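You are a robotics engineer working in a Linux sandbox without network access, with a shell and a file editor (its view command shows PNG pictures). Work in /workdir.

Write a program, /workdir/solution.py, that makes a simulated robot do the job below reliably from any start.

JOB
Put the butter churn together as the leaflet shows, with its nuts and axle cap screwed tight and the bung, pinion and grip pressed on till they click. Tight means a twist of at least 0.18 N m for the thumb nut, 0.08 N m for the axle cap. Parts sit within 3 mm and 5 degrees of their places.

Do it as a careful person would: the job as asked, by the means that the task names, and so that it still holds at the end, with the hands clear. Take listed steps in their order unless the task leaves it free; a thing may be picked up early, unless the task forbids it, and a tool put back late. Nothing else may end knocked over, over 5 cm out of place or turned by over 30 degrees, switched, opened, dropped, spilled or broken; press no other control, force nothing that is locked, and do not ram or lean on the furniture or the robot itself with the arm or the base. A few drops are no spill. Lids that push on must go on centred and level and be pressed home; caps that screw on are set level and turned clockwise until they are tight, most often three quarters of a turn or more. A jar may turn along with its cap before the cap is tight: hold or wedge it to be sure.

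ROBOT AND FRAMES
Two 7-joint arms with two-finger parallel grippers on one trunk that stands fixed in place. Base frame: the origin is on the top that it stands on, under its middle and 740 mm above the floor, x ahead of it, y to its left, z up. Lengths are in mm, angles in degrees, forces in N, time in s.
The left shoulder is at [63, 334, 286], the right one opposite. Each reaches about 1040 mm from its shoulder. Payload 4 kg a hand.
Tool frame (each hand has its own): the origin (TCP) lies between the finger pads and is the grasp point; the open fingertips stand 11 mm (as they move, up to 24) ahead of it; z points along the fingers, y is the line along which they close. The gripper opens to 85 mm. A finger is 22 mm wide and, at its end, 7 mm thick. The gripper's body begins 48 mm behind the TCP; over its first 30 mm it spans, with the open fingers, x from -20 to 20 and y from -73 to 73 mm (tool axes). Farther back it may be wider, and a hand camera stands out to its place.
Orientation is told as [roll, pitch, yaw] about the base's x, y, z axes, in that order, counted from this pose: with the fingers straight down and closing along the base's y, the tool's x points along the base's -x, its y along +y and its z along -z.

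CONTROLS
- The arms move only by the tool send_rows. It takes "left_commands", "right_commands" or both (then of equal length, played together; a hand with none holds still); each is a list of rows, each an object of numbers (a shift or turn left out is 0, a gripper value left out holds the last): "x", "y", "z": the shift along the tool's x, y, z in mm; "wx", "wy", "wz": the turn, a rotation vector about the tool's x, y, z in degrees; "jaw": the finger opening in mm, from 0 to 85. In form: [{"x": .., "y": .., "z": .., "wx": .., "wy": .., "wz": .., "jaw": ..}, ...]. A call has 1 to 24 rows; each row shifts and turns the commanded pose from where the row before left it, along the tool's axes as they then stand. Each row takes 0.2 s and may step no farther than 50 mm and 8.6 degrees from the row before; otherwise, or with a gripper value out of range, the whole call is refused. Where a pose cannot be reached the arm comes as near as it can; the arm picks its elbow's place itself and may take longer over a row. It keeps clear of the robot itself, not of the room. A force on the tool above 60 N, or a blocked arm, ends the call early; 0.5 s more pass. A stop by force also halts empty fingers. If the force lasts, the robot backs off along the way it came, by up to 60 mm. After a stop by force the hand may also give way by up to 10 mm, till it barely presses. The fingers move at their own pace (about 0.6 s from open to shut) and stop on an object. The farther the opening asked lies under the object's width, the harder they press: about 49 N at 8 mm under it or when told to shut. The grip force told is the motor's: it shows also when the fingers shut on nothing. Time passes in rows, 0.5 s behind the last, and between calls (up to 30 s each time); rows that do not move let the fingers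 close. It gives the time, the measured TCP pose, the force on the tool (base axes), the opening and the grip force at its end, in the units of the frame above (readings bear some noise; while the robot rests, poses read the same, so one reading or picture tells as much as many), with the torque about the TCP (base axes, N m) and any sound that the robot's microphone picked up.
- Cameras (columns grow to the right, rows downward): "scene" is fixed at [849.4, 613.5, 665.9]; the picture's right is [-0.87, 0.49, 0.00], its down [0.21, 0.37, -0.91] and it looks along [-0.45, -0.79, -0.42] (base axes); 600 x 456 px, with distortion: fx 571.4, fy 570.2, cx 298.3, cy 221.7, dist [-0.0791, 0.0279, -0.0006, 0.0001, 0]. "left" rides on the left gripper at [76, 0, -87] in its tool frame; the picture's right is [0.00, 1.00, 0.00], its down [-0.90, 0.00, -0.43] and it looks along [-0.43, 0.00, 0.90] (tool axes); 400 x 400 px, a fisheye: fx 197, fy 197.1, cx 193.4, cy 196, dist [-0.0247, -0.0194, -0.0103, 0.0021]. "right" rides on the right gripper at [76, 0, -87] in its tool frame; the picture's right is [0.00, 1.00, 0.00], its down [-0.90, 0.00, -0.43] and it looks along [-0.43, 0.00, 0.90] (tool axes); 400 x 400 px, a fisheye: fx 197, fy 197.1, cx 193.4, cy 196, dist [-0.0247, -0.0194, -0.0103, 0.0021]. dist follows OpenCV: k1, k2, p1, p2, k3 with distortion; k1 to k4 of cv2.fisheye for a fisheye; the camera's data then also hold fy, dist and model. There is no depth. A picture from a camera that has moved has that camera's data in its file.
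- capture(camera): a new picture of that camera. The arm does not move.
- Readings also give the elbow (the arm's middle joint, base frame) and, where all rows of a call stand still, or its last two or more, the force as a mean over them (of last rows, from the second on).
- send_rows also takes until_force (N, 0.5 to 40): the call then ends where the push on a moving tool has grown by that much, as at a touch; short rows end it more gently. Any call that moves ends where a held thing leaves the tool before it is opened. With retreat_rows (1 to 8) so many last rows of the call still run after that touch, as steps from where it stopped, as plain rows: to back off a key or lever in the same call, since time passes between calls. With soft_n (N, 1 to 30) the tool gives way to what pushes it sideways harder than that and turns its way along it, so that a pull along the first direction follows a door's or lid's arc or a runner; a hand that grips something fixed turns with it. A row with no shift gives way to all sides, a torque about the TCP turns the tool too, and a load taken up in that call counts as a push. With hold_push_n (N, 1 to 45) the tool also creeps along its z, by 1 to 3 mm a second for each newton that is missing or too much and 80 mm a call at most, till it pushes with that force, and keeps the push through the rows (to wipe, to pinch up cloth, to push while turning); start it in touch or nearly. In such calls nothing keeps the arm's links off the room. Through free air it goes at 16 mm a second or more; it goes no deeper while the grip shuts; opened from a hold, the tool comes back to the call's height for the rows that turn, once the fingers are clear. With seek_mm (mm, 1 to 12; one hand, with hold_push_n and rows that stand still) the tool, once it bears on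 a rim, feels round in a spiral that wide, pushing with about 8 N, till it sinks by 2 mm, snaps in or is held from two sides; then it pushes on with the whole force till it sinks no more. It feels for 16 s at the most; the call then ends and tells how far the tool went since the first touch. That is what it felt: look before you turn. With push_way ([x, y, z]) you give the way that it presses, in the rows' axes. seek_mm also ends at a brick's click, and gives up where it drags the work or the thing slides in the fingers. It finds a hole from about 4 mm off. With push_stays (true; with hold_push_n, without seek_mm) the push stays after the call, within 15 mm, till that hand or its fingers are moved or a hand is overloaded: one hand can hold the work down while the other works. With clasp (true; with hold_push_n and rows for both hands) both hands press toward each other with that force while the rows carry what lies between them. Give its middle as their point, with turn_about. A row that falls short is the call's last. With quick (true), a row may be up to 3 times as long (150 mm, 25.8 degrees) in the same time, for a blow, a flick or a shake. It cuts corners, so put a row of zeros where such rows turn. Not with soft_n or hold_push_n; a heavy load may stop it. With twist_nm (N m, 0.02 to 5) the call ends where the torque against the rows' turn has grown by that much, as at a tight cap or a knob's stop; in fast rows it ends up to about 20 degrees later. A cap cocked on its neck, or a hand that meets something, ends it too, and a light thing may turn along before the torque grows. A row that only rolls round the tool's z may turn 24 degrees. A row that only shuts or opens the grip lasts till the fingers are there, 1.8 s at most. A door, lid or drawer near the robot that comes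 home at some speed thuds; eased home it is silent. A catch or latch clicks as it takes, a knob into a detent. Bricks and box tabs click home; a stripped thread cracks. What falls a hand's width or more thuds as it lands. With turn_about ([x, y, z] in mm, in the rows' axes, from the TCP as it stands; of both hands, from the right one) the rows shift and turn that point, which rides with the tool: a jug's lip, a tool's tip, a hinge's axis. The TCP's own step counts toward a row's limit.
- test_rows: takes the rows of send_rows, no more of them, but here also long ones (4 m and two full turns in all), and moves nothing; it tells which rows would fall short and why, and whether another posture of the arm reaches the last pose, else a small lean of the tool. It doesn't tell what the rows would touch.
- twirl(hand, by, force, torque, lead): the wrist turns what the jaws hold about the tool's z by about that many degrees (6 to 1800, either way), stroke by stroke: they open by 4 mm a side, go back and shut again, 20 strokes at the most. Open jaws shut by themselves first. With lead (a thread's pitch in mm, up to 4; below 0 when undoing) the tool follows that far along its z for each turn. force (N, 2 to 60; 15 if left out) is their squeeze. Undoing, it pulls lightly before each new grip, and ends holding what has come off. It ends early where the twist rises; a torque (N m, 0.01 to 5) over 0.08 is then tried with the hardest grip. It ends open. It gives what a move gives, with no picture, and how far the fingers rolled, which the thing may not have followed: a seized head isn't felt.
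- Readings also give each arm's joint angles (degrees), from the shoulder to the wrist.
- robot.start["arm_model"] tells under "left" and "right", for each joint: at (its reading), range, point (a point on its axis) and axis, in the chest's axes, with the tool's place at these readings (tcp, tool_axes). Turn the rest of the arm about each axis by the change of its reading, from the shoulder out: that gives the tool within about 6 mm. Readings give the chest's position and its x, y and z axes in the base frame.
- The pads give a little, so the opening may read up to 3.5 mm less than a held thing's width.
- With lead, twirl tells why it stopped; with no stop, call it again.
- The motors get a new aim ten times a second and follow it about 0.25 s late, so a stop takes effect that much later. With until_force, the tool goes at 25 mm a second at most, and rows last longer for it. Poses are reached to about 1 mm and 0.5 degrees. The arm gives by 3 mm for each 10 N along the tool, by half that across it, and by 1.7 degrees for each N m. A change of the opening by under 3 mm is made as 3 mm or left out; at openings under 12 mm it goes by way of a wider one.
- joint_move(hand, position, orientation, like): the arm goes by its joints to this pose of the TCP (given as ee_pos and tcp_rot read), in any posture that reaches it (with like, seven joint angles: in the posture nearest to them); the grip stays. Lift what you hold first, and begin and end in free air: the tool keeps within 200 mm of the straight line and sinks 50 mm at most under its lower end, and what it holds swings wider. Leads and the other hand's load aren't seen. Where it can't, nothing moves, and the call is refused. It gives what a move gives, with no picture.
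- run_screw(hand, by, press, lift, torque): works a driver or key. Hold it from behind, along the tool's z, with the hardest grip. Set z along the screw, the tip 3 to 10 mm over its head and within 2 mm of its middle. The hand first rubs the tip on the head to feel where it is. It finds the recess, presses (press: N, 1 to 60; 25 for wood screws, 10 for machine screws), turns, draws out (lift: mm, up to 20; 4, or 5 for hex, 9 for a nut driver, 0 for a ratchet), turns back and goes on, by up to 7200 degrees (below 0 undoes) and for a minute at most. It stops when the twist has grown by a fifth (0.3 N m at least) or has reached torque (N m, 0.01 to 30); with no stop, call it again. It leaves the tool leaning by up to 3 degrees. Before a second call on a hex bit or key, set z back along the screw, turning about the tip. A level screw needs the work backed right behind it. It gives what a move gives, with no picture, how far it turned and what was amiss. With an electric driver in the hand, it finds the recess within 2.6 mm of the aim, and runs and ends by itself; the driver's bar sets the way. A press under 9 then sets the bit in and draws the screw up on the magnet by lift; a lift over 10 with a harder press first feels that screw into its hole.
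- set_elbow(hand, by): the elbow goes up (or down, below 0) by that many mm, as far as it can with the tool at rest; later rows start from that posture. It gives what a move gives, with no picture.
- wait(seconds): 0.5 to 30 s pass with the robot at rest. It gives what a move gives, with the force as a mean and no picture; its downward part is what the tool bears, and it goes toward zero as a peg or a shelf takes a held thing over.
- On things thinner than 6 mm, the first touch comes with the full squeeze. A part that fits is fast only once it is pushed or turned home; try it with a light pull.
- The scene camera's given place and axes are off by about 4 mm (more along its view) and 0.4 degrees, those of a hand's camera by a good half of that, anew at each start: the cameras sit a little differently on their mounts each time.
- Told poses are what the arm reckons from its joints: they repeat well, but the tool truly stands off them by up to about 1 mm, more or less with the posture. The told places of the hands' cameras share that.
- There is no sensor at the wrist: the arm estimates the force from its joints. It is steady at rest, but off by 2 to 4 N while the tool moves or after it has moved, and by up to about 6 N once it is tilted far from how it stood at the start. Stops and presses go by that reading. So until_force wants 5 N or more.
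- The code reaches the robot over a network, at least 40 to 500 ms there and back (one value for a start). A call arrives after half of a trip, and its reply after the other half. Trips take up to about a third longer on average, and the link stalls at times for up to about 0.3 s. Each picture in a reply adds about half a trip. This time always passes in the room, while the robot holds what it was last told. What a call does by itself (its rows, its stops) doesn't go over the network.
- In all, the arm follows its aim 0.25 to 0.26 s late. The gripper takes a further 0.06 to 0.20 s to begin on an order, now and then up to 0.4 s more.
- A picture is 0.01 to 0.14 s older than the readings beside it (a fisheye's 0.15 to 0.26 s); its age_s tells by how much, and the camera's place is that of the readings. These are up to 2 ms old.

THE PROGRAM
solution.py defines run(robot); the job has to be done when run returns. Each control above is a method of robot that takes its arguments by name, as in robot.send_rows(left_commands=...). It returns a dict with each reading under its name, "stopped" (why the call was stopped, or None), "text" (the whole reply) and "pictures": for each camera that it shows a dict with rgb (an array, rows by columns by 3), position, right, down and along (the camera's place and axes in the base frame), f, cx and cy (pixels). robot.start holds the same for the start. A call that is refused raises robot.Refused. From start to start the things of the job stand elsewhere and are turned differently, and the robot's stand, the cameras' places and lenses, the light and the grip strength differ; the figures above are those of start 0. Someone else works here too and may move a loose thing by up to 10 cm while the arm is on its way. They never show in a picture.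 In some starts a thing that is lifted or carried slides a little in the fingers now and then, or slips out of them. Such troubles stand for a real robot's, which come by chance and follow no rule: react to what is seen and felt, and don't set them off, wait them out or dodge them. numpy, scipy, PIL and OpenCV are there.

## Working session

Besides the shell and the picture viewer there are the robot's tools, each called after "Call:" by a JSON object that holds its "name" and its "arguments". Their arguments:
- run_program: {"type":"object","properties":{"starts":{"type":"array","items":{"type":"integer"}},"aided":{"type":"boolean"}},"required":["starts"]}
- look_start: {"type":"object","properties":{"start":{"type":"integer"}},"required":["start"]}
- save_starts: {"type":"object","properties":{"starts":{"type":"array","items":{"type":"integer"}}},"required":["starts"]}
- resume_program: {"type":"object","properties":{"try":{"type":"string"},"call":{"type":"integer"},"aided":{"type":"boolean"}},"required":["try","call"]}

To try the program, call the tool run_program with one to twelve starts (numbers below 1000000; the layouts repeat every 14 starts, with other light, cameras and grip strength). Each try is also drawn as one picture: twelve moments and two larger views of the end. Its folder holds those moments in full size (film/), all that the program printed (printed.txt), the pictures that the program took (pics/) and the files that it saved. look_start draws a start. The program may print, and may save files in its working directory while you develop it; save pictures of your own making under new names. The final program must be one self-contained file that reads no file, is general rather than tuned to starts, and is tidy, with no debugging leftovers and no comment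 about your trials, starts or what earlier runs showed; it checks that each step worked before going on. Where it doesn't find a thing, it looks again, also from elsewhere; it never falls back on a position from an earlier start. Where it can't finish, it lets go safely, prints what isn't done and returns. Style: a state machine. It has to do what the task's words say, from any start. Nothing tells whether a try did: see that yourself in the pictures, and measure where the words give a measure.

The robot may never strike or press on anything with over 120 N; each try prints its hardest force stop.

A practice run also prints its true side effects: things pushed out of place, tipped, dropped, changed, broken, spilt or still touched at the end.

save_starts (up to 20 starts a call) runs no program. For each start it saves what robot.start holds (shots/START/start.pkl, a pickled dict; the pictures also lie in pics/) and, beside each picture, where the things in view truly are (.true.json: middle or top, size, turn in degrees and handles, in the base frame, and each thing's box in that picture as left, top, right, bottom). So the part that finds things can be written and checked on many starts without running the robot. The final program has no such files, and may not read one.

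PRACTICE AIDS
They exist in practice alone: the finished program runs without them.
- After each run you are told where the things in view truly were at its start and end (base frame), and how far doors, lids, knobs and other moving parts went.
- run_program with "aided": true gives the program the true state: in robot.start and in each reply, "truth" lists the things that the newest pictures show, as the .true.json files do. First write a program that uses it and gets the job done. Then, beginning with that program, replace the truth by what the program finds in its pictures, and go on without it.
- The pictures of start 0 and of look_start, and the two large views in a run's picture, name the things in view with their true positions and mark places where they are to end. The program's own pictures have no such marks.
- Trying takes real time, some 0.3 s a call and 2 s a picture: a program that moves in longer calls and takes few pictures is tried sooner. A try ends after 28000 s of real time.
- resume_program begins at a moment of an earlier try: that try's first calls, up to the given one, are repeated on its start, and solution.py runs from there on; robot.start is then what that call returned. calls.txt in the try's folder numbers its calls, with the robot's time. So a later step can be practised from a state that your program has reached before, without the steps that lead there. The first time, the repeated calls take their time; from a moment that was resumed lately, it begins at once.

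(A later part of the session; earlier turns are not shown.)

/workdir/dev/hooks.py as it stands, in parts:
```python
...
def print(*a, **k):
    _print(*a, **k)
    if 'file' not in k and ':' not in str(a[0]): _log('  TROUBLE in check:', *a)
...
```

Call:
{"name": "run_program", "arguments": {"starts": [14,15,16,17,18,20,21,22,23,24,25,26], "aided": true}}

```text
start 14: the program ran to its end; ended at 1717 s after 870 calls; force stops 0; side effects: none; picture: runs/020_start14/film.png
truly, at the start (base frame, mm): churn base middle [220.0, -387.0, 96.0], turned 91.0 degrees; churn jar middle [113.0, -218.0, 48.0], turned 88.0 degrees; paddle dasher middle [140.0, -553.0, 85.0], turned 114.0 degrees; churn lid middle [174.0, -90.0, 13.0], turned 79.0 degrees; pillar middle [69.0, -693.0, 70.0], turned 69.0 degrees; pillar middle [88.0, -644.0, 70.0], turned 69.0 degrees; pillar middle [107.0, -596.0, 70.0], turned 69.0 degrees; gear bridge middle [316.0, -607.0, 10.0], turned 108.0 degrees; bearing bush middle [118.0, -684.0, 20.0], turned 69.0 degrees; gear wheel middle [295.0, -230.0, 12.0], turned 90.0 degrees; filler bung middle [137.0, -636.0, 20.0], turned 69.0 degrees; thumb nut middle [431.0, -421.0, 7.0], turned 75.0 degrees; thumb nut middle [379.0, -415.0, 7.0], turned 68.0 degrees; pinion middle [366.0, -334.0, 12.0], turned 91.0 degrees; axle cap middle [430.0, -352.0, 10.0], turned 119.0 degrees; crank grip middle [323.0, -146.0, 20.0], turned 58.0 degrees
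truly, at the end (base frame, mm): churn base middle [238.0, -385.0, 96.0], turned 90.0 degrees; churn jar middle [248.0, -386.0, 68.0], turned 172.0 degrees; paddle dasher middle [248.0, -386.0, 101.0], turned -163.0 degrees; churn lid middle [249.0, -386.0, 122.0], turned 91.0 degrees; pillar middle [183.0, -385.0, 80.0], turned 155.0 degrees; pillar middle [284.0, -448.0, 80.0], turned 145.0 degrees; pillar middle [284.0, -323.0, 80.0], turned 146.0 degrees; gear bridge middle [234.0, -386.0, 149.0], turned 90.0 degrees; bearing bush middle [248.0, -386.0, 149.0], turned 148.0 degrees; gear wheel middle [183.0, -385.0, 171.0], turned 90.0 degrees; filler bung middle [279.0, -386.0, 131.0], turned 104.0 degrees; thumb nut middle [284.0, -447.0, 157.0], turned 66.0 degrees; thumb nut middle [284.0, -323.0, 157.0], turned 63.0 degrees; pinion middle [248.0, -387.0, 171.0], turned 112.0 degrees; axle cap middle [183.0, -385.0, 188.0], turned 123.0 degrees; crank grip middle [323.0, -146.0, 20.0], turned 58.0 degrees
take: the left hand does not get to [ 158. -214.  136.]
take: the left hand does not get to [ 158. -213.  136.]
take: the left hand does not get to [ 158. -213.  136.]
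take: the left hand does not get to [ 157. -214.  136.]
carry: the pinion slipped out of the fingers
the cap is not right yet (0.8 mm high, 7.7 mm aside, 0.0 degrees askew)
check: the base is not to be seen
check: the base is not to be seen
check: the cap is not where it should be
find: the cap is not to be seen
find: the cap is not to be seen
find: the cap is not to be seen
not done: cap, grip

start 15: the program ran to its end; ended at 1160 s after 556 calls; force stops 6, the hardest at 74 N; side effects: none; picture: runs/020_start15/film.png
truly, at the start (base frame, mm): churn base middle [209.0, -387.0, 96.0], turned 94.0 degrees; churn jar middle [110.0, -191.0, 48.0], turned 95.0 degrees; paddle dasher middle [86.0, -553.0, 85.0], turned 121.0 degrees; churn lid middle [245.0, -103.0, 13.0], turned 88.0 degrees; pillar middle [33.0, -700.0, 70.0], turned 76.0 degrees; pillar middle [46.0, -650.0, 70.0], turned 76.0 degrees; pillar middle [59.0, -599.0, 70.0], turned 76.0 degrees; gear bridge middle [362.0, -648.0, 10.0], turned 96.0 degrees; bearing bush middle [80.0, -685.0, 20.0], turned 76.0 degrees; gear wheel middle [295.0, -230.0, 12.0], turned 90.0 degrees; filler bung middle [93.0, -635.0, 20.0], turned 76.0 degrees; thumb nut middle [336.0, -489.0, 7.0], turned 79.0 degrees; thumb nut middle [364.0, -332.0, 7.0], turned 104.0 degrees; pinion middle [418.0, -427.0, 12.0], turned 89.0 degrees; axle cap middle [412.0, -359.0, 10.0], turned 76.0 degrees; crank grip middle [396.0, -216.0, 20.0], turned 104.0 degrees
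truly, at the end (base frame, mm): churn base middle [242.0, -384.0, 96.0], turned 93.0 degrees; churn jar middle [252.0, -384.0, 68.0], turned -177.0 degrees; paddle dasher middle [252.0, -384.0, 101.0], turned -153.0 degrees; churn lid middle [252.0, -385.0, 122.0], turned 93.0 degrees; pillar middle [292.0, -443.0, 80.0], turned -179.0 degrees; pillar middle [188.0, -388.0, 80.0], turned -179.0 degrees; pillar middle [285.0, -320.0, 80.0], turned 177.0 degrees; gear bridge middle [238.0, -385.0, 150.0], turned 93.0 degrees; bearing bush middle [252.0, -384.0, 149.0], turned 165.0 degrees; gear wheel middle [295.0, -230.0, 12.0], turned 90.0 degrees; filler bung middle [282.0, -383.0, 131.0], turned 102.0 degrees; thumb nut middle [336.0, -489.0, 7.0], turned 79.0 degrees; thumb nut middle [285.0, -320.0, 157.0], turned 91.0 degrees; pinion middle [418.0, -427.0, 12.0], turned 89.0 degrees; axle cap middle [412.0, -359.0, 10.0], turned 76.0 degrees; crank grip middle [396.0, -216.0, 20.0], turned 104.0 degrees
take: stopped in row 1 (right hand): the force on the tool passed its limit at 68 N (the readings are from after the stop); the commanded pose is now the measured one
take: stopped in row 1 (right hand): the force on the tool passed its limit at 66 N (the readings are from after the stop); the commanded pose is now the measured one
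take: stopped in row 1 (right hand): the force on the tool passed its limit at 70 N (the readings are from after the stop); the commanded pose is now the measured one
take: stopped in row 1 (right hand): the force on the tool passed its limit at 66 N (the readings are from after the stop); the commanded pose is now the measured one
take: stopped in row 1 (right hand): the force on the tool passed its limit at 64 N (the readings are from after the stop); the commanded pose is now the measured one
take: stopped in row 1 (right hand): the force on the tool passed its limit at 74 N (the readings are from after the stop); the commanded pose is now the measured one
not done: nut, pinion, wheel, cap, grip

start 16: the program ran to its end; ended at 1707 s after 835 calls; force stops 0; side effects: none; picture: runs/020_start16/film.png
truly, at the start (base frame, mm): churn base middle [210.0, -395.0, 96.0], turned 90.0 degrees; churn jar middle [94.0, -204.0, 48.0], turned 63.0 degrees; paddle dasher middle [132.0, -561.0, 85.0], turned 111.0 degrees; churn lid middle [246.0, -104.0, 13.0], turned 93.0 degrees; pillar middle [55.0, -698.0, 70.0], turned 66.0 degrees; pillar middle [76.0, -650.0, 70.0], turned 66.0 degrees; pillar middle [97.0, -603.0, 70.0], turned 66.0 degrees; gear bridge middle [295.0, -607.0, 10.0], turned 79.0 degrees; bearing bush middle [104.0, -691.0, 20.0], turned 66.0 degrees; gear wheel middle [246.0, -236.0, 12.0], turned 84.0 degrees; filler bung middle [125.0, -643.0, 20.0], turned 66.0 degrees; thumb nut middle [361.0, -487.0, 7.0], turned 80.0 degrees; thumb nut middle [381.0, -416.0, 7.0], turned 91.0 degrees; pinion middle [350.0, -361.0, 12.0], turned 111.0 degrees; axle cap middle [424.0, -318.0, 10.0], turned 129.0 degrees; crank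 grip middle [371.0, -218.0, 20.0], turned 77.0 degrees
truly, at the end (base frame, mm): churn base middle [237.0, -393.0, 96.0], turned 97.0 degrees; churn jar middle [247.0, -393.0, 68.0], turned 147.0 degrees; paddle dasher middle [247.0, -393.0, 101.0], turned -163.0 degrees; churn lid middle [247.0, -393.0, 122.0], turned 97.0 degrees; pillar middle [181.0, -399.0, 80.0], turned 163.0 degrees; pillar middle [276.0, -326.0, 80.0], turned 160.0 degrees; pillar middle [289.0, -450.0, 80.0], turned 154.0 degrees; gear bridge middle [233.0, -394.0, 149.0], turned 97.0 degrees; bearing bush middle [247.0, -393.0, 149.0], turned 153.0 degrees; gear wheel middle [182.0, -400.0, 171.0], turned 97.0 degrees; filler bung middle [277.0, -389.0, 131.0], turned 110.0 degrees; thumb nut middle [289.0, -450.0, 157.0], turned 95.0 degrees; thumb nut middle [275.0, -326.0, 157.0], turned 99.0 degrees; pinion middle [247.0, -393.0, 171.0], turned 124.0 degrees; axle cap middle [182.0, -400.0, 188.0], turned -19.0 degrees; crank grip middle [371.0, -218.0, 20.0], turned 77.0 degrees
carry: the dasher slipped out of the fingers
take: the lid slipped out of the fingers
the cap is not right yet (1.4 mm high, 7.3 mm aside, 0.0 degrees askew)
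check: the cap is not where it should be
find: the cap is not to be seen
find: the cap is not to be seen
find: the cap is not to be seen
find: the cap is not to be seen
find: the cap is not to be seen
not done: cap, grip

start 17: the program ran to its end; ended at 1057 s after 614 calls; force stops 0; side effects: none; picture: runs/020_start17/film.png
truly, at the start (base frame, mm): churn base middle [227.0, -389.0, 96.0], turned 85.0 degrees; churn jar middle [170.0, -225.0, 48.0], turned 86.0 degrees; paddle dasher middle [53.0, -500.0, 85.0], turned 134.0 degrees; churn lid middle [185.0, -96.0, 13.0], turned 70.0 degrees; pillar middle [36.0, -656.0, 70.0], turned 89.0 degrees; pillar middle [37.0, -604.0, 70.0], turned 89.0 degrees; pillar middle [37.0, -552.0, 70.0], turned 89.0 degrees; gear bridge middle [270.0, -646.0, 10.0], turned 124.0 degrees; bearing bush middle [79.0, -630.0, 20.0], turned 89.0 degrees; gear wheel middle [295.0, -230.0, 12.0], turned 90.0 degrees; filler bung middle [79.0, -578.0, 20.0], turned 89.0 degrees; thumb nut middle [418.0, -383.0, 7.0], turned 67.0 degrees; thumb nut middle [387.0, -501.0, 7.0], turned 120.0 degrees; pinion middle [346.0, -320.0, 12.0], turned 88.0 degrees; axle cap middle [391.0, -247.0, 10.0], turned 70.0 degrees; crank grip middle [328.0, -111.0, 20.0], turned 125.0 degrees
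truly, at the end (base frame, mm): churn base middle [239.0, -390.0, 96.0], turned 85.0 degrees; churn jar middle [250.0, -390.0, 68.0], turned 162.0 degrees; paddle dasher middle [250.0, -391.0, 101.0], turned -139.0 degrees; churn lid middle [250.0, -391.0, 122.0], turned 87.0 degrees; pillar middle [184.0, -385.0, 80.0], turned 174.0 degrees; pillar middle [290.0, -331.0, 80.0], turned 176.0 degrees; pillar middle [280.0, -456.0, 80.0], turned 174.0 degrees; gear bridge middle [235.0, -389.0, 149.0], turned 85.0 degrees; bearing bush middle [249.0, -391.0, 149.0], turned 174.0 degrees; gear wheel middle [295.0, -230.0, 12.0], turned 90.0 degrees; filler bung middle [280.0, -392.0, 131.0], turned 91.0 degrees; thumb nut middle [347.0, -403.0, 7.0], turned 67.0 degrees; thumb nut middle [290.0, -332.0, 157.0], turned 124.0 degrees; pinion middle [346.0, -320.0, 12.0], turned 88.0 degrees; axle cap middle [391.0, -247.0, 10.0], turned 70.0 degrees; crank grip middle [328.0, -111.0, 20.0], turned 125.0 degrees
the dasher is not right yet (0.0 mm high, 7.0 mm aside, 0.0 degrees askew)
take: the nut is not where it should be
take: the fingers met something over the nut
take: the fingers met something over the nut
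take: the fingers met something over the nut
take: the fingers met something over the nut
take: the fingers met something over the nut
take: the fingers met something over the nut
not done: nut, pinion, wheel, cap, grip

start 18: the program ran to its end; ended at 1531 s after 684 calls; force stops 0; side effects: none; picture: runs/020_start18/film.png
truly, at the start (base frame, mm): churn base middle [209.0, -391.0, 96.0], turned 91.0 degrees; churn jar middle [119.0, -204.0, 48.0], turned 84.0 degrees; paddle dasher middle [54.0, -551.0, 85.0], turned 159.0 degrees; churn lid middle [283.0, -103.0, 13.0], turned 73.0 degrees; pillar middle [103.0, -700.0, 70.0], turned 114.0 degrees; pillar middle [82.0, -652.0, 70.0], turned 114.0 degrees; pillar middle [61.0, -604.0, 70.0], turned 114.0 degrees; gear bridge middle [365.0, -643.0, 10.0], turned 97.0 degrees; bearing bush middle [131.0, -659.0, 20.0], turned 114.0 degrees; gear wheel middle [258.0, -236.0, 12.0], turned 92.0 degrees; filler bung middle [110.0, -611.0, 20.0], turned 114.0 degrees; thumb nut middle [322.0, -515.0, 7.0], turned 103.0 degrees; thumb nut middle [374.0, -432.0, 7.0], turned 67.0 degrees; pinion middle [382.0, -364.0, 12.0], turned 108.0 degrees; axle cap middle [400.0, -239.0, 10.0], turned 101.0 degrees; crank grip middle [391.0, -143.0, 20.0], turned 89.0 degrees
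truly, at the end (base frame, mm): churn base middle [235.0, -390.0, 96.0], turned 92.0 degrees; churn jar middle [245.0, -391.0, 68.0], turned 168.0 degrees; paddle dasher middle [245.0, -391.0, 101.0], turned -103.0 degrees; churn lid middle [246.0, -391.0, 122.0], turned 93.0 degrees; pillar middle [283.0, -450.0, 80.0], turned -161.0 degrees; pillar middle [180.0, -391.0, 80.0], turned -158.0 degrees; pillar middle [279.0, -327.0, 80.0], turned -154.0 degrees; gear bridge middle [231.0, -391.0, 149.0], turned 92.0 degrees; bearing bush middle [246.0, -390.0, 149.0], turned -166.0 degrees; gear wheel middle [180.0, -392.0, 171.0], turned 93.0 degrees; filler bung middle [276.0, -389.0, 131.0], turned 106.0 degrees; thumb nut middle [279.0, -327.0, 157.0], turned 125.0 degrees; thumb nut middle [283.0, -451.0, 157.0], turned 65.0 degrees; pinion middle [245.0, -391.0, 171.0], turned 113.0 degrees; axle cap middle [180.0, -392.0, 188.0], turned 90.0 degrees; crank grip middle [391.0, -143.0, 20.0], turned 89.0 degrees
insert: the dasher stays 14 mm too high
check: the base is not to be seen
check: the base is not to be seen
check: the base is not to be seen
check: the base is not to be seen
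check: the base is not to be seen
check: the base is not to be seen
check: the base is not to be seen
not done: cap, grip

start 20: the program ran to its end; ended at 473 s after 249 calls; force stops 0; side effects: none; picture: runs/020_start20/film.png
truly, at the start (base frame, mm): churn base middle [203.0, -387.0, 96.0], turned 94.0 degrees; churn jar middle [80.0, -207.0, 48.0], turned 91.0 degrees; paddle dasher middle [112.0, -563.0, 85.0], turned 136.0 degrees; churn lid middle [175.0, -83.0, 13.0], turned 82.0 degrees; pillar middle [99.0, -719.0, 70.0], turned 91.0 degrees; pillar middle [99.0, -667.0, 70.0], turned 91.0 degrees; pillar middle [98.0, -615.0, 70.0], turned 91.0 degrees; gear bridge middle [287.0, -650.0, 10.0], turned 66.0 degrees; bearing bush middle [141.0, -692.0, 20.0], turned 91.0 degrees; gear wheel middle [295.0, -230.0, 12.0], turned 90.0 degrees; filler bung middle [140.0, -640.0, 20.0], turned 91.0 degrees; thumb nut middle [407.0, -475.0, 7.0], turned 120.0 degrees; thumb nut middle [237.0, -512.0, 7.0], turned 98.0 degrees; pinion middle [369.0, -356.0, 12.0], turned 86.0 degrees; axle cap middle [432.0, -306.0, 10.0], turned 87.0 degrees; crank grip middle [435.0, -234.0, 20.0], turned 100.0 degrees
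truly, at the end (base frame, mm): churn base middle [244.0, -375.0, 96.0], turned 85.0 degrees; churn jar middle [80.0, -207.0, 48.0], turned 91.0 degrees; paddle dasher middle [112.0, -563.0, 85.0], turned 136.0 degrees; churn lid middle [175.0, -83.0, 13.0], turned 82.0 degrees; pillar middle [99.0, -719.0, 70.0], turned 91.0 degrees; pillar middle [99.0, -667.0, 70.0], turned 91.0 degrees; pillar middle [98.0, -615.0, 70.0], turned 91.0 degrees; gear bridge middle [287.0, -650.0, 10.0], turned 66.0 degrees; bearing bush middle [141.0, -692.0, 20.0], turned 91.0 degrees; gear wheel middle [295.0, -230.0, 12.0], turned 90.0 degrees; filler bung middle [140.0, -640.0, 20.0], turned 91.0 degrees; thumb nut middle [407.0, -475.0, 7.0], turned 120.0 degrees; thumb nut middle [237.0, -512.0, 7.0], turned 98.0 degrees; pinion middle [369.0, -356.0, 12.0], turned 86.0 degrees; axle cap middle [432.0, -306.0, 10.0], turned 87.0 degrees; crank grip middle [435.0, -234.0, 20.0], turned 100.0 degrees
take: the left hand does not get to [ 125. -197.  136.]
take: the left hand does not get to [ 125. -197.  136.]
take: the left hand does not get to [ 125. -197.  136.]
take: the left hand does not get to [ 125. -197.  136.]
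take: the left hand does not get to [ 125. -197.  136.]
take: the left hand does not get to [ 125. -197.  136.]
not done: jar, dasher, lid, bung, pillar, pillar, pillar, bridge, bush, nut, nut, pinion, wheel, cap, grip

start 21: the program ran to its end; ended at 1547 s after 811 calls; force stops 0; side effects: none; picture: runs/020_start21/film.png
truly, at the start (base frame, mm): churn base middle [212.0, -386.0, 96.0], turned 95.0 degrees; churn jar middle [92.0, -205.0, 48.0], turned 95.0 degrees; paddle dasher middle [49.0, -545.0, 85.0], turned 162.0 degrees; churn lid middle [200.0, -78.0, 13.0], turned 91.0 degrees; pillar middle [107.0, -691.0, 70.0], turned 117.0 degrees; pillar middle [84.0, -645.0, 70.0], turned 117.0 degrees; pillar middle [60.0, -599.0, 70.0], turned 117.0 degrees; gear bridge middle [356.0, -642.0, 10.0], turned 89.0 degrees; bearing bush middle [133.0, -649.0, 20.0], turned 117.0 degrees; gear wheel middle [295.0, -230.0, 12.0], turned 90.0 degrees; filler bung middle [109.0, -602.0, 20.0], turned 117.0 degrees; thumb nut middle [326.0, -528.0, 7.0], turned 80.0 degrees; thumb nut middle [392.0, -493.0, 7.0], turned 99.0 degrees; pinion middle [391.0, -365.0, 12.0], turned 104.0 degrees; axle cap middle [404.0, -239.0, 10.0], turned 88.0 degrees; crank grip middle [375.0, -183.0, 20.0], turned 93.0 degrees
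truly, at the end (base frame, mm): churn base middle [238.0, -384.0, 96.0], turned 95.0 degrees; churn jar middle [249.0, -383.0, 68.0], turned 176.0 degrees; paddle dasher middle [249.0, -383.0, 101.0], turned -106.0 degrees; churn lid middle [249.0, -383.0, 122.0], turned 94.0 degrees; pillar middle [290.0, -441.0, 80.0], turned -155.0 degrees; pillar middle [183.0, -388.0, 80.0], turned -150.0 degrees; pillar middle [278.0, -318.0, 80.0], turned -145.0 degrees; gear bridge middle [234.0, -384.0, 149.0], turned 95.0 degrees; bearing bush middle [249.0, -383.0, 149.0], turned -155.0 degrees; gear wheel middle [183.0, -388.0, 171.0], turned 92.0 degrees; filler bung middle [279.0, -381.0, 131.0], turned 104.0 degrees; thumb nut middle [289.0, -441.0, 157.0], turned 100.0 degrees; thumb nut middle [279.0, -318.0, 157.0], turned 118.0 degrees; pinion middle [249.0, -382.0, 171.0], turned 109.0 degrees; axle cap middle [183.0, -388.0, 188.0], turned 80.0 degrees; crank grip middle [375.0, -183.0, 20.0], turned 93.0 degrees
the wheel is not right yet (0.0 mm high, 0.7 mm aside, 4.1 degrees askew)
check: the cap is not where it should be
find: the cap is not to be seen
find: the cap is not to be seen
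find: the cap is not to be seen
find: the cap is not to be seen
find: the cap is not to be seen
find: the cap is not to be seen
not done: cap, grip

start 22: the program ran to its end; ended at 1343 s after 666 calls; force stops 0; side effects: none; picture: runs/020_start22/film.png
truly, at the start (base frame, mm): churn base middle [210.0, -345.0, 96.0], turned 90.0 degrees; churn jar middle [83.0, -178.0, 48.0], turned 67.0 degrees; paddle dasher middle [142.0, -494.0, 85.0], turned 142.0 degrees; churn lid middle [153.0, -41.0, 13.0], turned 98.0 degrees; pillar middle [145.0, -650.0, 70.0], turned 97.0 degrees; pillar middle [139.0, -599.0, 70.0], turned 97.0 degrees; pillar middle [133.0, -547.0, 70.0], turned 97.0 degrees; gear bridge middle [298.0, -611.0, 10.0], turned 82.0 degrees; bearing bush middle [184.0, -620.0, 20.0], turned 97.0 degrees; gear wheel middle [275.0, -187.0, 12.0], turned 93.0 degrees; filler bung middle [178.0, -568.0, 20.0], turned 97.0 degrees; thumb nut middle [323.0, -477.0, 7.0], turned 95.0 degrees; thumb nut middle [336.0, -287.0, 7.0], turned 58.0 degrees; pinion middle [400.0, -279.0, 12.0], turned 111.0 degrees; axle cap middle [378.0, -225.0, 10.0], turned 85.0 degrees; crank grip middle [307.0, -68.0, 20.0], turned 56.0 degrees
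truly, at the end (base frame, mm): churn base middle [253.0, -353.0, 96.0], turned 98.0 degrees; churn jar middle [263.0, -352.0, 68.0], turned 163.0 degrees; paddle dasher middle [263.0, -352.0, 101.0], turned -146.0 degrees; churn lid middle [264.0, -352.0, 122.0], turned 98.0 degrees; pillar middle [199.0, -360.0, 80.0], turned -175.0 degrees; pillar middle [290.0, -285.0, 80.0], turned -175.0 degrees; pillar middle [307.0, -407.0, 80.0], turned 177.0 degrees; gear bridge middle [249.0, -354.0, 149.0], turned 98.0 degrees; bearing bush middle [264.0, -352.0, 149.0], turned 172.0 degrees; gear wheel middle [198.0, -360.0, 171.0], turned 91.0 degrees; filler bung middle [293.0, -347.0, 131.0], turned 108.0 degrees; thumb nut middle [290.0, -285.0, 157.0], turned 114.0 degrees; thumb nut middle [307.0, -408.0, 157.0], turned 35.0 degrees; pinion middle [263.0, -352.0, 171.0], turned 115.0 degrees; axle cap middle [378.0, -225.0, 10.0], turned 85.0 degrees; crank grip middle [307.0, -68.0, 20.0], turned 56.0 degrees
the wheel is not right yet (0.0 mm high, 2.6 mm aside, 2.0 degrees askew)
the wheel is not right yet (0.0 mm high, 6.1 mm aside, 1.4 degrees askew)
check: the base is not to be seen
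check: the base is not to be seen
check: the base is not to be seen
check: the base is not to be seen
check: the base is not to be seen
not done: wheel, cap, grip

start 23: the program ran to its end; ended at 1358 s after 704 calls; force stops 6, the hardest at 79 N; side effects: none; picture: runs/020_start23/film.png
truly, at the start (base frame, mm): churn base middle [210.0, -395.0, 96.0], turned 90.0 degrees; churn jar middle [83.0, -196.0, 48.0], turned 72.0 degrees; paddle dasher middle [102.0, -560.0, 85.0], turned 124.0 degrees; churn lid middle [261.0, -102.0, 13.0], turned 108.0 degrees; pillar middle [59.0, -711.0, 70.0], turned 79.0 degrees; pillar middle [69.0, -659.0, 70.0], turned 79.0 degrees; pillar middle [78.0, -608.0, 70.0], turned 79.0 degrees; gear bridge middle [303.0, -646.0, 10.0], turned 89.0 degrees; bearing bush middle [105.0, -693.0, 20.0], turned 79.0 degrees; gear wheel middle [300.0, -240.0, 12.0], turned 89.0 degrees; filler bung middle [115.0, -642.0, 20.0], turned 79.0 degrees; thumb nut middle [239.0, -524.0, 7.0], turned 125.0 degrees; thumb nut middle [350.0, -413.0, 7.0], turned 57.0 degrees; pinion middle [332.0, -330.0, 12.0], turned 90.0 degrees; axle cap middle [386.0, -268.0, 10.0], turned 125.0 degrees; crank grip middle [382.0, -177.0, 20.0], turned 86.0 degrees
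truly, at the end (base frame, mm): churn base middle [236.0, -394.0, 96.0], turned 88.0 degrees; churn jar middle [246.0, -395.0, 68.0], turned 148.0 degrees; paddle dasher middle [246.0, -395.0, 101.0], turned -158.0 degrees; churn lid middle [246.0, -396.0, 122.0], turned 90.0 degrees; pillar middle [284.0, -333.0, 80.0], turned 176.0 degrees; pillar middle [181.0, -391.0, 80.0], turned 167.0 degrees; pillar middle [281.0, -457.0, 80.0], turned 165.0 degrees; gear bridge middle [232.0, -394.0, 149.0], turned 88.0 degrees; bearing bush middle [247.0, -395.0, 149.0], turned 161.0 degrees; gear wheel middle [300.0, -240.0, 12.0], turned 89.0 degrees; filler bung middle [276.0, -396.0, 131.0], turned 99.0 degrees; thumb nut middle [280.0, -457.0, 157.0], turned 174.0 degrees; thumb nut middle [284.0, -333.0, 157.0], turned 62.0 degrees; pinion middle [332.0, -330.0, 12.0], turned 90.0 degrees; axle cap middle [386.0, -268.0, 10.0], turned 125.0 degrees; crank grip middle [382.0, -177.0, 20.0], turned 86.0 degrees
take: the left hand does not get to [ 129. -187.  136.]
take: the left hand does not get to [ 129. -187.  136.]
take: the left hand does not get to [ 129. -187.  136.]
the lid is not right yet (0.0 mm high, 1.1 mm aside, 2.7 degrees askew)
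take: stopped in row 1 (right hand): the force on the tool passed its limit at 66 N (the readings are from after the stop); the commanded pose is now the measured one
take: stopped in row 1 (right hand): the force on the tool passed its limit at 62 N (the readings are from after the stop); the commanded pose is now the measured one
take: stopped in row 1 (right hand): the force on the tool passed its limit at 62 N (the readings are from after the stop); the commanded pose is now the measured one
take: stopped in row 1 (right hand): the force on the tool passed its limit at 62 N (the readings are from after the stop); the commanded pose is now the measured one
take: stopped in row 1 (right hand): the force on the tool passed its limit at 79 N (the readings are from after the stop); the commanded pose is now the measured one
take: stopped in row 1 (right hand): the force on the tool passed its limit at 62 N (the readings are from after the stop); the commanded pose is now the measured one
not done: pinion, wheel, cap, grip

start 24: the program ran to its end; ended at 1559 s after 644 calls; force stops 0; side effects: none; picture: runs/020_start24/film.png
truly, at the start (base frame, mm): churn base middle [231.0, -388.0, 96.0], turned 95.0 degrees; churn jar middle [76.0, -202.0, 48.0], turned 72.0 degrees; paddle dasher middle [69.0, -536.0, 85.0], turned 153.0 degrees; churn lid middle [313.0, -96.0, 13.0], turned 85.0 degrees; pillar middle [103.0, -689.0, 70.0], turned 108.0 degrees; pillar middle [87.0, -639.0, 70.0], turned 108.0 degrees; pillar middle [71.0, -590.0, 70.0], turned 108.0 degrees; gear bridge middle [273.0, -640.0, 10.0], turned 84.0 degrees; bearing bush middle [135.0, -651.0, 20.0], turned 108.0 degrees; gear wheel middle [295.0, -230.0,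 12.0], turned 90.0 degrees; filler bung middle [119.0, -601.0, 20.0], turned 108.0 degrees; thumb nut middle [422.0, -443.0, 7.0], turned 120.0 degrees; thumb nut middle [358.0, -489.0, 7.0], turned 91.0 degrees; pinion middle [378.0, -361.0, 12.0], turned 65.0 degrees; axle cap middle [402.0, -284.0, 10.0], turned 113.0 degrees; crank grip middle [383.0, -233.0, 20.0], turned 74.0 degrees
truly, at the end (base frame, mm): churn base middle [235.0, -388.0, 96.0], turned 95.0 degrees; churn jar middle [246.0, -386.0, 68.0], turned 144.0 degrees; paddle dasher middle [246.0, -386.0, 101.0], turned -121.0 degrees; churn lid middle [246.0, -386.0, 122.0], turned 95.0 degrees; pillar middle [286.0, -445.0, 80.0], turned -167.0 degrees; pillar middle [180.0, -392.0, 80.0], turned -163.0 degrees; pillar middle [276.0, -322.0, 80.0], turned -160.0 degrees; gear bridge middle [231.0, -388.0, 149.0], turned 95.0 degrees; bearing bush middle [246.0, -386.0, 149.0], turned -172.0 degrees; gear wheel middle [180.0, -392.0, 171.0], turned 96.0 degrees; filler bung middle [276.0, -383.0, 131.0], turned 111.0 degrees; thumb nut middle [286.0, -445.0, 157.0], turned 122.0 degrees; thumb nut middle [276.0, -322.0, 157.0], turned 104.0 degrees; pinion middle [246.0, -386.0, 171.0], turned 69.0 degrees; axle cap middle [180.0, -392.0, 188.0], turned 110.0 degrees; crank grip middle [383.0, -233.0, 20.0], turned 74.0 degrees
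check: the base is not to be seen
check: the base is not to be seen
check: the base is not to be seen
check: the base is not to be seen
check: the base is not to be seen
check: the base is not to be seen
check: the base is not to be seen
not done: cap, grip

start 25: the program ran to its end; ended at 1632 s after 677 calls; force stops 0; side effects: none; picture: runs/020_start25/film.png
truly, at the start (base frame, mm): churn base middle [225.0, -387.0, 96.0], turned 85.0 degrees; churn jar middle [103.0, -190.0, 48.0], turned 70.0 degrees; paddle dasher middle [74.0, -538.0, 85.0], turned 143.0 degrees; churn lid middle [240.0, -95.0, 13.0], turned 92.0 degrees; pillar middle [82.0, -694.0, 70.0], turned 98.0 degrees; pillar middle [74.0, -643.0, 70.0], turned 98.0 degrees; pillar middle [67.0, -591.0, 70.0], turned 98.0 degrees; gear bridge middle [315.0, -633.0, 10.0], turned 114.0 degrees; bearing bush middle [120.0, -663.0, 20.0], turned 98.0 degrees; gear wheel middle [295.0, -230.0, 12.0], turned 90.0 degrees; filler bung middle [112.0, -611.0, 20.0], turned 98.0 degrees; thumb nut middle [420.0, -439.0, 7.0], turned 74.0 degrees; thumb nut middle [358.0, -424.0, 7.0], turned 100.0 degrees; pinion middle [371.0, -333.0, 12.0], turned 116.0 degrees; axle cap middle [385.0, -266.0, 10.0], turned 70.0 degrees; crank grip middle [405.0, -207.0, 20.0], turned 112.0 degrees
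truly, at the end (base frame, mm): churn base middle [238.0, -388.0, 96.0], turned 84.0 degrees; churn jar middle [249.0, -389.0, 68.0], turned 148.0 degrees; paddle dasher middle [249.0, -389.0, 101.0], turned -146.0 degrees; churn lid middle [249.0, -389.0, 122.0], turned 85.0 degrees; pillar middle [277.0, -454.0, 80.0], turned 177.0 degrees; pillar middle [183.0, -382.0, 80.0], turned 177.0 degrees; pillar middle [290.0, -330.0, 80.0], turned 177.0 degrees; gear bridge middle [234.0, -388.0, 149.0], turned 84.0 degrees; bearing bush middle [249.0, -389.0, 149.0], turned 176.0 degrees; gear wheel middle [183.0, -383.0, 171.0], turned 83.0 degrees; filler bung middle [279.0, -391.0, 132.0], turned 93.0 degrees; thumb nut middle [278.0, -454.0, 157.0], turned 79.0 degrees; thumb nut middle [290.0, -331.0, 157.0], turned 94.0 degrees; pinion middle [249.0, -389.0, 171.0], turned 95.0 degrees; axle cap middle [183.0, -382.0, 188.0], turned 57.0 degrees; crank grip middle [405.0, -207.0, 20.0], turned 112.0 degrees
the wheel is not right yet (0.0 mm high, 0.8 mm aside, 2.6 degrees askew)
check: the base is not to be seen
check: the base is not to be seen
check: the base is not to be seen
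check: the base is not to be seen
check: the base is not to be seen
check: the base is not to be seen
check: the base is not to be seen
not done: cap, grip

start 26: the program ran to its end; ended at 433 s after 246 calls; force stops 0; side effects: none; picture: runs/020_start26/film.png
truly, at the start (base frame, mm): churn base middle [210.0, -395.0, 96.0], turned 90.0 degrees; churn jar middle [89.0, -208.0, 48.0], turned 100.0 degrees; paddle dasher middle [123.0, -554.0, 85.0], turned 113.0 degrees; churn lid middle [271.0, -105.0, 13.0], turned 105.0 degrees; pillar middle [51.0, -694.0, 70.0], turned 68.0 degrees; pillar middle [70.0, -645.0, 70.0], turned 68.0 degrees; pillar middle [90.0, -597.0, 70.0], turned 68.0 degrees; gear bridge middle [317.0, -599.0, 10.0], turned 78.0 degrees; bearing bush middle [100.0, -685.0, 20.0], turned 68.0 degrees; gear wheel middle [236.0, -240.0, 12.0], turned 86.0 degrees; filler bung middle [119.0, -637.0, 20.0], turned 68.0 degrees; thumb nut middle [427.0, -472.0, 7.0], turned 63.0 degrees; thumb nut middle [347.0, -456.0, 7.0], turned 64.0 degrees; pinion middle [340.0, -317.0, 12.0], turned 71.0 degrees; axle cap middle [352.0, -395.0, 10.0], turned 57.0 degrees; crank grip middle [403.0, -255.0, 20.0], turned 64.0 degrees
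truly, at the end (base frame, mm): churn base middle [241.0, -388.0, 96.0], turned 82.0 degrees; churn jar middle [97.0, -205.0, 48.0], turned 99.0 degrees; paddle dasher middle [123.0, -554.0, 85.0], turned 113.0 degrees; churn lid middle [271.0, -105.0, 13.0], turned 105.0 degrees; pillar middle [51.0, -694.0, 70.0], turned 68.0 degrees; pillar middle [70.0, -645.0, 70.0], turned 68.0 degrees; pillar middle [90.0, -597.0, 70.0], turned 68.0 degrees; gear bridge middle [317.0, -599.0, 10.0], turned 78.0 degrees; bearing bush middle [100.0, -685.0, 20.0], turned 68.0 degrees; gear wheel middle [236.0, -240.0, 12.0], turned 86.0 degrees; filler bung middle [119.0, -637.0, 20.0], turned 68.0 degrees; thumb nut middle [427.0, -472.0, 7.0], turned 63.0 degrees; thumb nut middle [347.0, -456.0, 7.0], turned 64.0 degrees; pinion middle [340.0, -317.0, 12.0], turned 72.0 degrees; axle cap middle [352.0, -395.0, 10.0], turned 57.0 degrees; crank grip middle [403.0, -255.0, 20.0], turned 64.0 degrees
take: the jar slipped out of the fingers
take: the left hand does not get to [ 143. -202.  136.]
take: the left hand does not get to [ 143. -202.  136.]
take: the left hand does not get to [ 144. -202.  136.]
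take: the left hand does not get to [ 144. -201.  136.]
take: the left hand does not get to [ 143. -202.  136.]
not done: jar, dasher, lid, bung, pillar, pillar, pillar, bridge, bush, nut, nut, pinion, wheel, cap, grip
```

```bash
cd /workdir; for s in 15 23 17; do echo "== $s"; n=$(grep -n -m1 'TROUBLE in take: \(stopped\|the fingers met\)' runs/020_start$s/log.txt | cut -d: -f1); sed -n "$((n-19)),${n}p" runs/020_start$s/log.txt | sed 's/  */ /g; s/\[ /[/g' | cut -c1-170; done
```

```text
== 15
 fit 0.65/164 moved [0.1 0.1 -0.1] nut [283.4 -321.3 150.9] y2.9 ERR [-1.6 -1.3 0.9]
 fit 0.64/30 moved [0.8 0.8 0. ] dasher [250.2 -385.9 26. ] y3.3 ERR [-1.8 -1.9 -0. ]
 fit 0.71/321 moved [0.4 0.2 0. ] lid [250.1 -386.3 109. ] y1.1 ERR [-1.9 -1.3 -0. ] dy-1.9
next_step nut t=953.8
take nut t=953.8
 . 960.4 send_24 [334.4 -492.2 239.6] h-110.7 l0.2 F[-0.3 1.4 0.1] w42.0
 . 961.7 send_2 [334. -492.7 239.6] h-110.6 l-0.3 F[1.2 1.6 0.6] w42.0
 . 962.8 send_1 [333.9 -492.7 239.5] h-110.6 l-0.3 F[0.9 1.6 0.5] w42.0
 look #64 
 search nut ['0.95@334,-490']
 fit 0.81/47 moved [-0.2 -0.1 0. ] nut [334.9 -490.2 0. ] y0.0 ERR [-1.1 -1.2 0. ]
 . 966.7 send_12 [335.1 -490.3 239.5] h-30.6 l0.4 F[-0.5 2.2 -1. ] w42.0
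 . 969.4 send_9 [334.8 -488. 65.7] h-30.5 l1.2 F[-4.1 3.3 34.9] w42.0
 . 970.5 send_1 [334.5 -487.5 65.3] h-30.5 l1.6 F[-5.6 2.1 34.5] w42.0
 look #65 
 search nut ['0.97@335,-488']
 fit 0.61/96 moved [0.3 -0.2 0. ] nut [335.2 -488.8 0. ] y0.0 ERR [-0.8 0.2 0. ]
 fit 0.64/143 moved [-0.1 -0.1 0. ] nut [335.1 -489. 0. ] y0.0 ERR [-0.9 0. 0. ]
 . 972.4 send_1 [336.3 -489.6 65.5] h-30.3 l1.6 F[0.5 0.5 4.7] w42.0 stops so far: 1, the hardest at 68 N stopped in row 1 (right hand): the force on the tool passed its 
 TROUBLE in take: stopped in row 1 (right hand): the force on the tool passed its limit at 68 N (the readings are from after the stop); the commanded pose is now the meas
== 23
 fit 0.68/176 moved [-0.1 0.3 -0.3] nut [281. -458.1 150.7] y-1.9 ERR [1. -1.1 0.7]
 fit 0.77/32 moved [-0.5 -0.2 0. ] dasher [246.4 -395.8 26. ] y-1.6 ERR [0.4 -0.8 -0. ]
 fit 0.76/325 moved [0.1 -0.6 0. ] lid [247. -396.9 109. ] y3.2 ERR [1. -0.9 -0. ] dy3.2
next_step pinion t=1199.4
take pinion t=1199.4
 . 1201.8 send_6 [333. -330.9 240.4] h-80.2 l0.2 F[0.4 -0.7 0.2] w34.0
 . 1202.8 send_2 [333.2 -330.9 240.4] h-80.2 l0.2 F[0.9 -0.4 0. ] w34.0
 . 1203.6 send_1 [333.2 -331. 240.4] h-80.2 l0.2 F[1. -0.4 0.1] w34.0
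 look #84 
 search pinion ['0.87@333,-331']
 fit 0.70/45 moved [-0.3 -0.3 0. ] pinion [332.3 -331.6 0. ] y0.0 ERR [0.3 -1.6 0. ]
 . 1206.8 send_12 [334.4 -331.9 239.4] h-0.5 l7.7 F[-0.6 0.3 -0.4] w34.0
 . 1209.2 send_9 [332.4 -332.3 73.9] h-0.4 l9.2 F[-4.7 -1.1 34. ] w34.0
 . 1210.0 send_1 [332.1 -332.3 73.9] h-0.4 l9.3 F[-4.6 -1. 35.1] w34.0
 look #85 
 search pinion ['0.71@328,-330', '-0.04@350,-352']
 fit 0.61/79 moved [0.4 0.5 0. ] pinion [332.5 -330.7 0. ] y0.0 ERR [0.5 -0.7 0. ]
 fit 0.61/124 moved [0.1 -0.2 0. ] pinion [332.6 -330.8 0. ] y0.0 ERR [0.6 -0.8 0. ]
 . 1211.2 send_1 [334.3 -331.4 73.7] h-0.2 l9.3 F[0.9 0.5 7.6] w34.0 stops so far: 1, the hardest at 66 N stopped in row 1 (right hand): the force on the tool passed its 
 TROUBLE in take: stopped in row 1 (right hand): the force on the tool passed its limit at 66 N (the readings are from after the stop); the commanded pose is now the meas
== 17
 fit 0.63/171 moved [-0.1 -0.3 -0.6] nut [290.3 -331.9 149.4] y-4.5 ERR [0.3 0.1 -0.6]
 fit 0.73/31 moved [0.3 0.6 0. ] dasher [249.2 -391.1 26. ] y-4.9 ERR [0.2 -0.1 -0. ]
 fit 0.76/351 moved [0.5 0.1 0. ] lid [248.8 -391.7 109. ] y-5.1 ERR [-0.2 0.3 -0. ] dy-2.1
next_step nut t=893.0
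take nut t=893.0
 . 898.3 send_21 [347.4 -402.9 240. ] h-94.2 l-0.1 F[-1.5 -0.5 -1.1] w42.2
 . 899.2 send_2 [346.6 -402.6 240.1] h-94.3 l-0.1 F[-1. -0.4 -0.8] w42.2
 . 900.0 send_1 [346.6 -402.6 240.1] h-94.3 l-0.1 F[-0.9 -0.5 -0.8] w42.2
 look #76 
 search nut ['0.91@345,-403']
 fit 0.83/47 moved [-0.2 -0. 0. ] nut [346.2 -403.4 0. ] y0.0 ERR [-0.8 -0.4 0. ]
 . 903.2 send_12 [346.2 -402.8 239.4] h-13.9 l0.0 F[0.1 0.4 -1.2] w42.2
 . 905.5 send_9 [346.9 -403.2 53.2] h-14.5 l0.1 F[-0.5 -0.4 -1.3] w42.2
 . 906.3 send_1 [346.9 -403.4 53.7] h-14.6 l0.0 F[-0.3 -0.3 -1.4] w42.2
 look #77 
 search nut ['0.84@344,-403']
 fit 0.72/105 moved [-0.1 -0. 0. ] nut [346.1 -403.4 0. ] y0.0 ERR [-0.9 -0.4 0. ]
 fit 0.76/151 moved [0. -0. 0.] nut [346.1 -403.4 0. ] y0.0 ERR [-0.9 -0.4 0. ]
 . 908.1 send_5 {'until_force': 9} [346.7 -402.9 37.3] h-14.6 l0.1 F[-0.5 -0.4 2.2] w42.2 stopped in row 5 (right hand): 
 TROUBLE in take: the fingers met something over the nut
```

```bash
cd /workdir && dev/D 020_start20 '^take jar' '^recover' 260 | head -18; for s in 18 21 22; do echo "== $s"; dev/S 020_start$s | sed -n '/^check wheel/,$p' | grep -v 'look #' | head -24 | cut -c1-130; done
```

```text
take jar t=114.5
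 . 121.4 24 [97.9 -200.2 245.4] h-128.3 l-0.1 F[-0.5 0.2 0.6] w24.8
 . 123.2 4 [80.2 -206.5 239.7] h-157.7 l-0.1 F[-0.4 0.4 0.2] w24.8
 . 124.7 2 [80.2 -206.5 240.] h-157.5 l-0.1 F[-0.3 0.4 0.2] w24.8
 . 125.9 1 [80.2 -206.5 239.9] h-157.5 l-0.1 F[-0.4 0.4 0.2] w24.8
 look #11 
 search jar [1.46@80,-207]
 fit 0.49/268 moved [0.1 -0.1 0.] jar [80.1 -206.7 0.] y0.0 ERR [0.1 0.3 0.]
 . 128.9 12 [96.2 -203.7 239.3] h-129.2 l-0.1 F[-1.6 0.7 0.2] w24.8 left hand out of reach, approached as far as the arm can: row 6 (row 6: the arm would meet the other arm; short by 4.0 mm and 7.0 degrees)
 . 130.2 12 [96.6 -203.8 239.7] h-129.3 l0.0 F[-1.4 0.7 0.3] w24.8 left hand out of reach, approached as far as the arm can: row 1 (row 1: the arm would meet the other arm; short by 4.0 mm and 7.0 degrees)
 . 131.5 1 [96.6 -203.8 239.7] h-129.3 l-0.1 F[-1.4 0.7 0.3] w24.8
 look #12 
 search jar [1.49@80,-207]
 fit 0.50/248 moved [-0. -0.1 0.] jar [79.3 -206.8 0.] y0.0 ERR [-0.7 0.2 0.]
 fit 0.48/516 moved [0.5 -0. 0.] jar [79.8 -206.8 0.] y0.0 ERR [-0.2 0.2 0.]
 . 133.6 7 [96.6 -203.8 239.7] h-129.3 l-0.1 F[-1.4 0.6 0.3] w24.8 left hand out of reach, approached as far as the arm can: row 1 (row 1: the arm would meet the other arm; short by 15.0 mm and 7.0 degrees)
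 . 134.8 7 [96.6 -203.8 239.7] h-129.3 l-0.1 F[-1.5 0.7 0.3] w24.8 left hand out of reach, approached as far as the arm can: row 1 (row 1: the arm would meet the other arm; short by 15.0 mm and 7.0 degrees)
 . 136.0 7 [96.6 -203.8 239.7] h-129.3 l-0.1 F[-1.5 0.7 0.4] w24.8 left hand out of reach, approached as far as the arm can: row 1 (row 1: the arm would meet the other arm; short by 15.0 mm and 7.0 degrees)
== 18
check wheel t=1240.6
 fit 0.57/1131 moved [0.1 0.2 0.] base [246.4 -389.9 0.] y2.1 ERR [1.4 -0.3 0.] dy0.1
 search base ['0.10@248,-459', '0.10@272,-429', '0.09@236,-401', '0.08@218,-387']
 fit 0.09/1700 moved [0.2 0.5 0.] base [251.5 -464.1 0.] y-32.3 ERR [6.6 -74.4 0.] dy-34.3
 fit 0.15/1839 moved [0.4 0.8 0.] base [265.7 -430.8 0.] y14.8 ERR [20.7 -41.1 0.] dy12.8
 fit 0.32/1371 moved [0.6 1.2 0.] base [233. -400.4 0.] y15.1 ERR [-12. -10.7 0.] dy13.1
 fit 0.23/1381 moved [1. 0.2 0.] base [225.3 -387.4 0.] y-1.9 ERR [-19.7 2.3 0.] dy-3.9
 search wheel ['0.91@181,-392']
 fit 0.52/459 moved [-0.2 1.8 0.] wheel [180.6 -392.9 159.] y3.9 ERR [0.6 -0.9 0.] dy0.9
 fit 0.00/0 moved [0. 0. 0.] dasher [246.1 -390.6 25.1] y2.4 ERR [1.1 0.4 -0.9]
 fit 0.48/416 moved [0.5 -1.5 0.] lid [247.3 -392.2 105.4] y2.4 ERR [1.3 -1.2 -3.6] dy-0.6
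 fit 0.52/458 moved [0. 0. 0.] wheel [180.6 -392.9 159.] y4.2 ERR [0.6 -0.9 0.] dy1.2
next_step cap t=1249.9
take cap t=1249.9
 search cap ['0.74@400,-239']
 fit 0.82/35 moved [0.3 -0. 0.] cap [400. -239.5 0.] y0.0 ERR [-0. -0.5 0.]
 search cap ['0.87@398,-241']
 fit 0.79/82 moved [0.3 0.3 0.] cap [400.3 -239.9 0.] y0.0 ERR [0.3 -0.9 0.]
 fit 0.79/117 moved [-0. 0. 0.] cap [400.3 -239.9 0.] y0.0 ERR [0.3 -0.9 0.]
carry cap t=1268.3
aim cap t=1273.4
 fit 0.51/628 moved [-0.2 -0.1 0.] base [245.8 -391. 0.] y1.9 ERR [0.8 -1.3 0.] dy-0.1
 search base ['0.06@300,-388', '0.06@276,-368', '0.06@336,-396', '0.05@336,-382']
 fit 0.10/895 moved [-0.1 1. 0.] base [298.3 -390.9 0.] y-2.2 ERR [53.3 -1.3 0.] dy-4.2
== 21
check wheel t=1125.9
 fit 0.63/842 moved [0.1 0.6 0.] base [248.8 -381.9 0.] y5.0 ERR [0.8 1.2 0.] dy-0.0
 search wheel ['0.91@183,-388']
 fit 0.54/441 moved [-0.2 0.1 0.] wheel [183.1 -388.2 159.] y0.9 ERR [0.1 -0.2 0.] dy2.9
 TROUBLE in check: the wheel is not right yet (0.0 mm high, 0.7 mm aside, 4.1 degrees askew)
regrip wheel t=1134.8
insert wheel t=1143.1
 fit 0.44/225 moved [-0.7 -0.1 0.] wheel [182.3 -388. 159.] y3.6 ERR [-0.7 0. 0.] dy1.6
release wheel t=1149.5
check wheel t=1152.2
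 fit 0.54/637 moved [-0.1 0.1 0.] base [248.1 -382.8 0.] y4.9 ERR [0.2 0.4 0.] dy-0.1
 search base ['0.11@273,-418', '0.11@251,-456', '0.09@251,-384', '0.08@237,-398']
 fit 0.13/1796 moved [-0.1 -0.4 0.] base [270.6 -418.3 0.] y17.6 ERR [22.6 -35.2 0.] dy12.6
 fit 0.10/1559 moved [-0.8 0. 0.] base [245. -453.8 0.] y-43.5 ERR [-3. -70.7 0.] dy-48.5
 fit 0.62/1520 moved [-0.3 -0.3 0.] base [248.4 -382.2 0.] y5.0 ERR [0.5 0.9 0.] dy-0.0
 fit 0.29/1303 moved [1.4 1. 0.] base [236.2 -392.9 0.] y17.9 ERR [-11.8 -9.8 0.] dy12.9
 search wheel ['0.91@183,-388']
 fit 0.51/77 moved [-0.4 0.1 0.] wheel [185.2 -387. 159.] y6.4 ERR [2.2 1. 0.] dy3.4
 fit 0.00/0 moved [0. 0. 0.] dasher [248.8 -382.1 24.2] y5.3 ERR [-0.2 -0.1 -1.8]
 fit 0.28/10 moved [1.9 -0.3 0.] lid [251. -382.2 101.6] y6.5 ERR [2. 0.8 -7.4] dy2.5
 fit 0.51/77 moved [-0. 0. 0.] wheel [185.1 -387. 159.] y6.4 ERR [2.1 1. 0.] dy3.4
next_step cap t=1161.0
take cap t=1161.0
 search cap ['0.77@404,-239']
== 22
check wheel t=1209.2
 fit 0.60/608 moved [-0.2 0.3 0.] base [264. -352. 0.] y7.8 ERR [1.1 -0.4 0.] dy-0.2
 search wheel ['0.91@199,-361']
 fit 0.58/452 moved [-0.2 -0. 0.] wheel [198.7 -361.4 159.] y5.8 ERR [0.7 -0.4 0.] dy-0.2
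 TROUBLE in check: the wheel is not right yet (0.0 mm high, 2.6 mm aside, 2.0 degrees askew)
regrip wheel t=1219.5
insert wheel t=1228.2
 fit 0.36/207 moved [-2. -0.3 0.] wheel [198. -360.8 158.1] y10.7 ERR [0. 0.2 -0.9] dy2.7
release wheel t=1238.6
check wheel t=1241.2
 fit 0.56/511 moved [-0.1 -0.1 0.] base [264.4 -351.6 0.] y8.0 ERR [1.5 -0. 0.] dy0.0
 search base ['0.13@252,-360', '0.11@278,-424', '0.11@260,-428', '0.10@278,-364']
 fit 0.31/1342 moved [-0.4 -0.9 0.] base [252.6 -360.9 0.] y19.0 ERR [-10.3 -9.3 0.] dy11.0
 fit 0.11/1567 moved [-0.5 0.5 0.] base [279.5 -415.6 0.] y-2.8 ERR [16.6 -64. 0.] dy-10.8
 fit 0.13/1574 moved [0.1 0.1 0.] base [254.1 -426.9 0.] y-40.5 ERR [-8.8 -75.3 0.] dy-48.5
 fit 0.17/1585 moved [0.1 0.1 0.] base [276.1 -366.9 0.] y37.8 ERR [13.2 -15.3 0.] dy29.8
 search wheel ['0.89@201,-360']
 fit 0.74/27 moved [-0.1 0.1 0.] wheel [200.4 -360.4 159.] y9.4 ERR [2.4 -0.4 0.] dy3.4
 TROUBLE in check: the wheel is not right yet (0.0 mm high, 6.1 mm aside, 1.4 degrees askew)
regrip wheel t=1251.2
insert wheel t=1261.8
 fit 0.49/16 moved [-0.7 -0.1 0.] wheel [203.9 -359.7 156.3] y13.5 ERR [4.9 0.3 -2.7] dy11.5
release wheel t=1272.2
check wheel t=1275.0
```

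```bash
cd /workdir && ls runs/020_start15/film runs/020_start17/film | tr '\n' ' '; python3 - <<'E'
import cv2,glob,numpy as np
a=cv2.imread('/workdir/start0/pics/000_scene.png'); print(a.shape)
f=sorted(glob.glob('/workdir/runs/020_start17/film/*.png')); print([cv2.imread(x).shape for x in f[:2]])
g=cv2.imread('/workdir/runs/020_start15/film.png'); print(g.shape)
cv2.imwrite('/workdir/pics/m.png',g)
E
```

```text
runs/020_start15/film: 00_0s.png 01_34s.png 02_80s.png 03_135s.png 04_191s.png 05_271s.png 06_378s.png 07_524s.png 08_682s.png 09_924s.png 10_1083s.png 11_1160s.png  runs/020_start17/film: 00_0s.png 01_42s.png 02_80s.png 03_114s.png 04_163s.png 05_245s.png 06_342s.png 07_473s.png 08_653s.png 09_806s.png 10_965s.png 11_1057s.png (456, 600, 3)
[(400, 640, 3), (400, 640, 3)]
(1000, 1280, 3)
```

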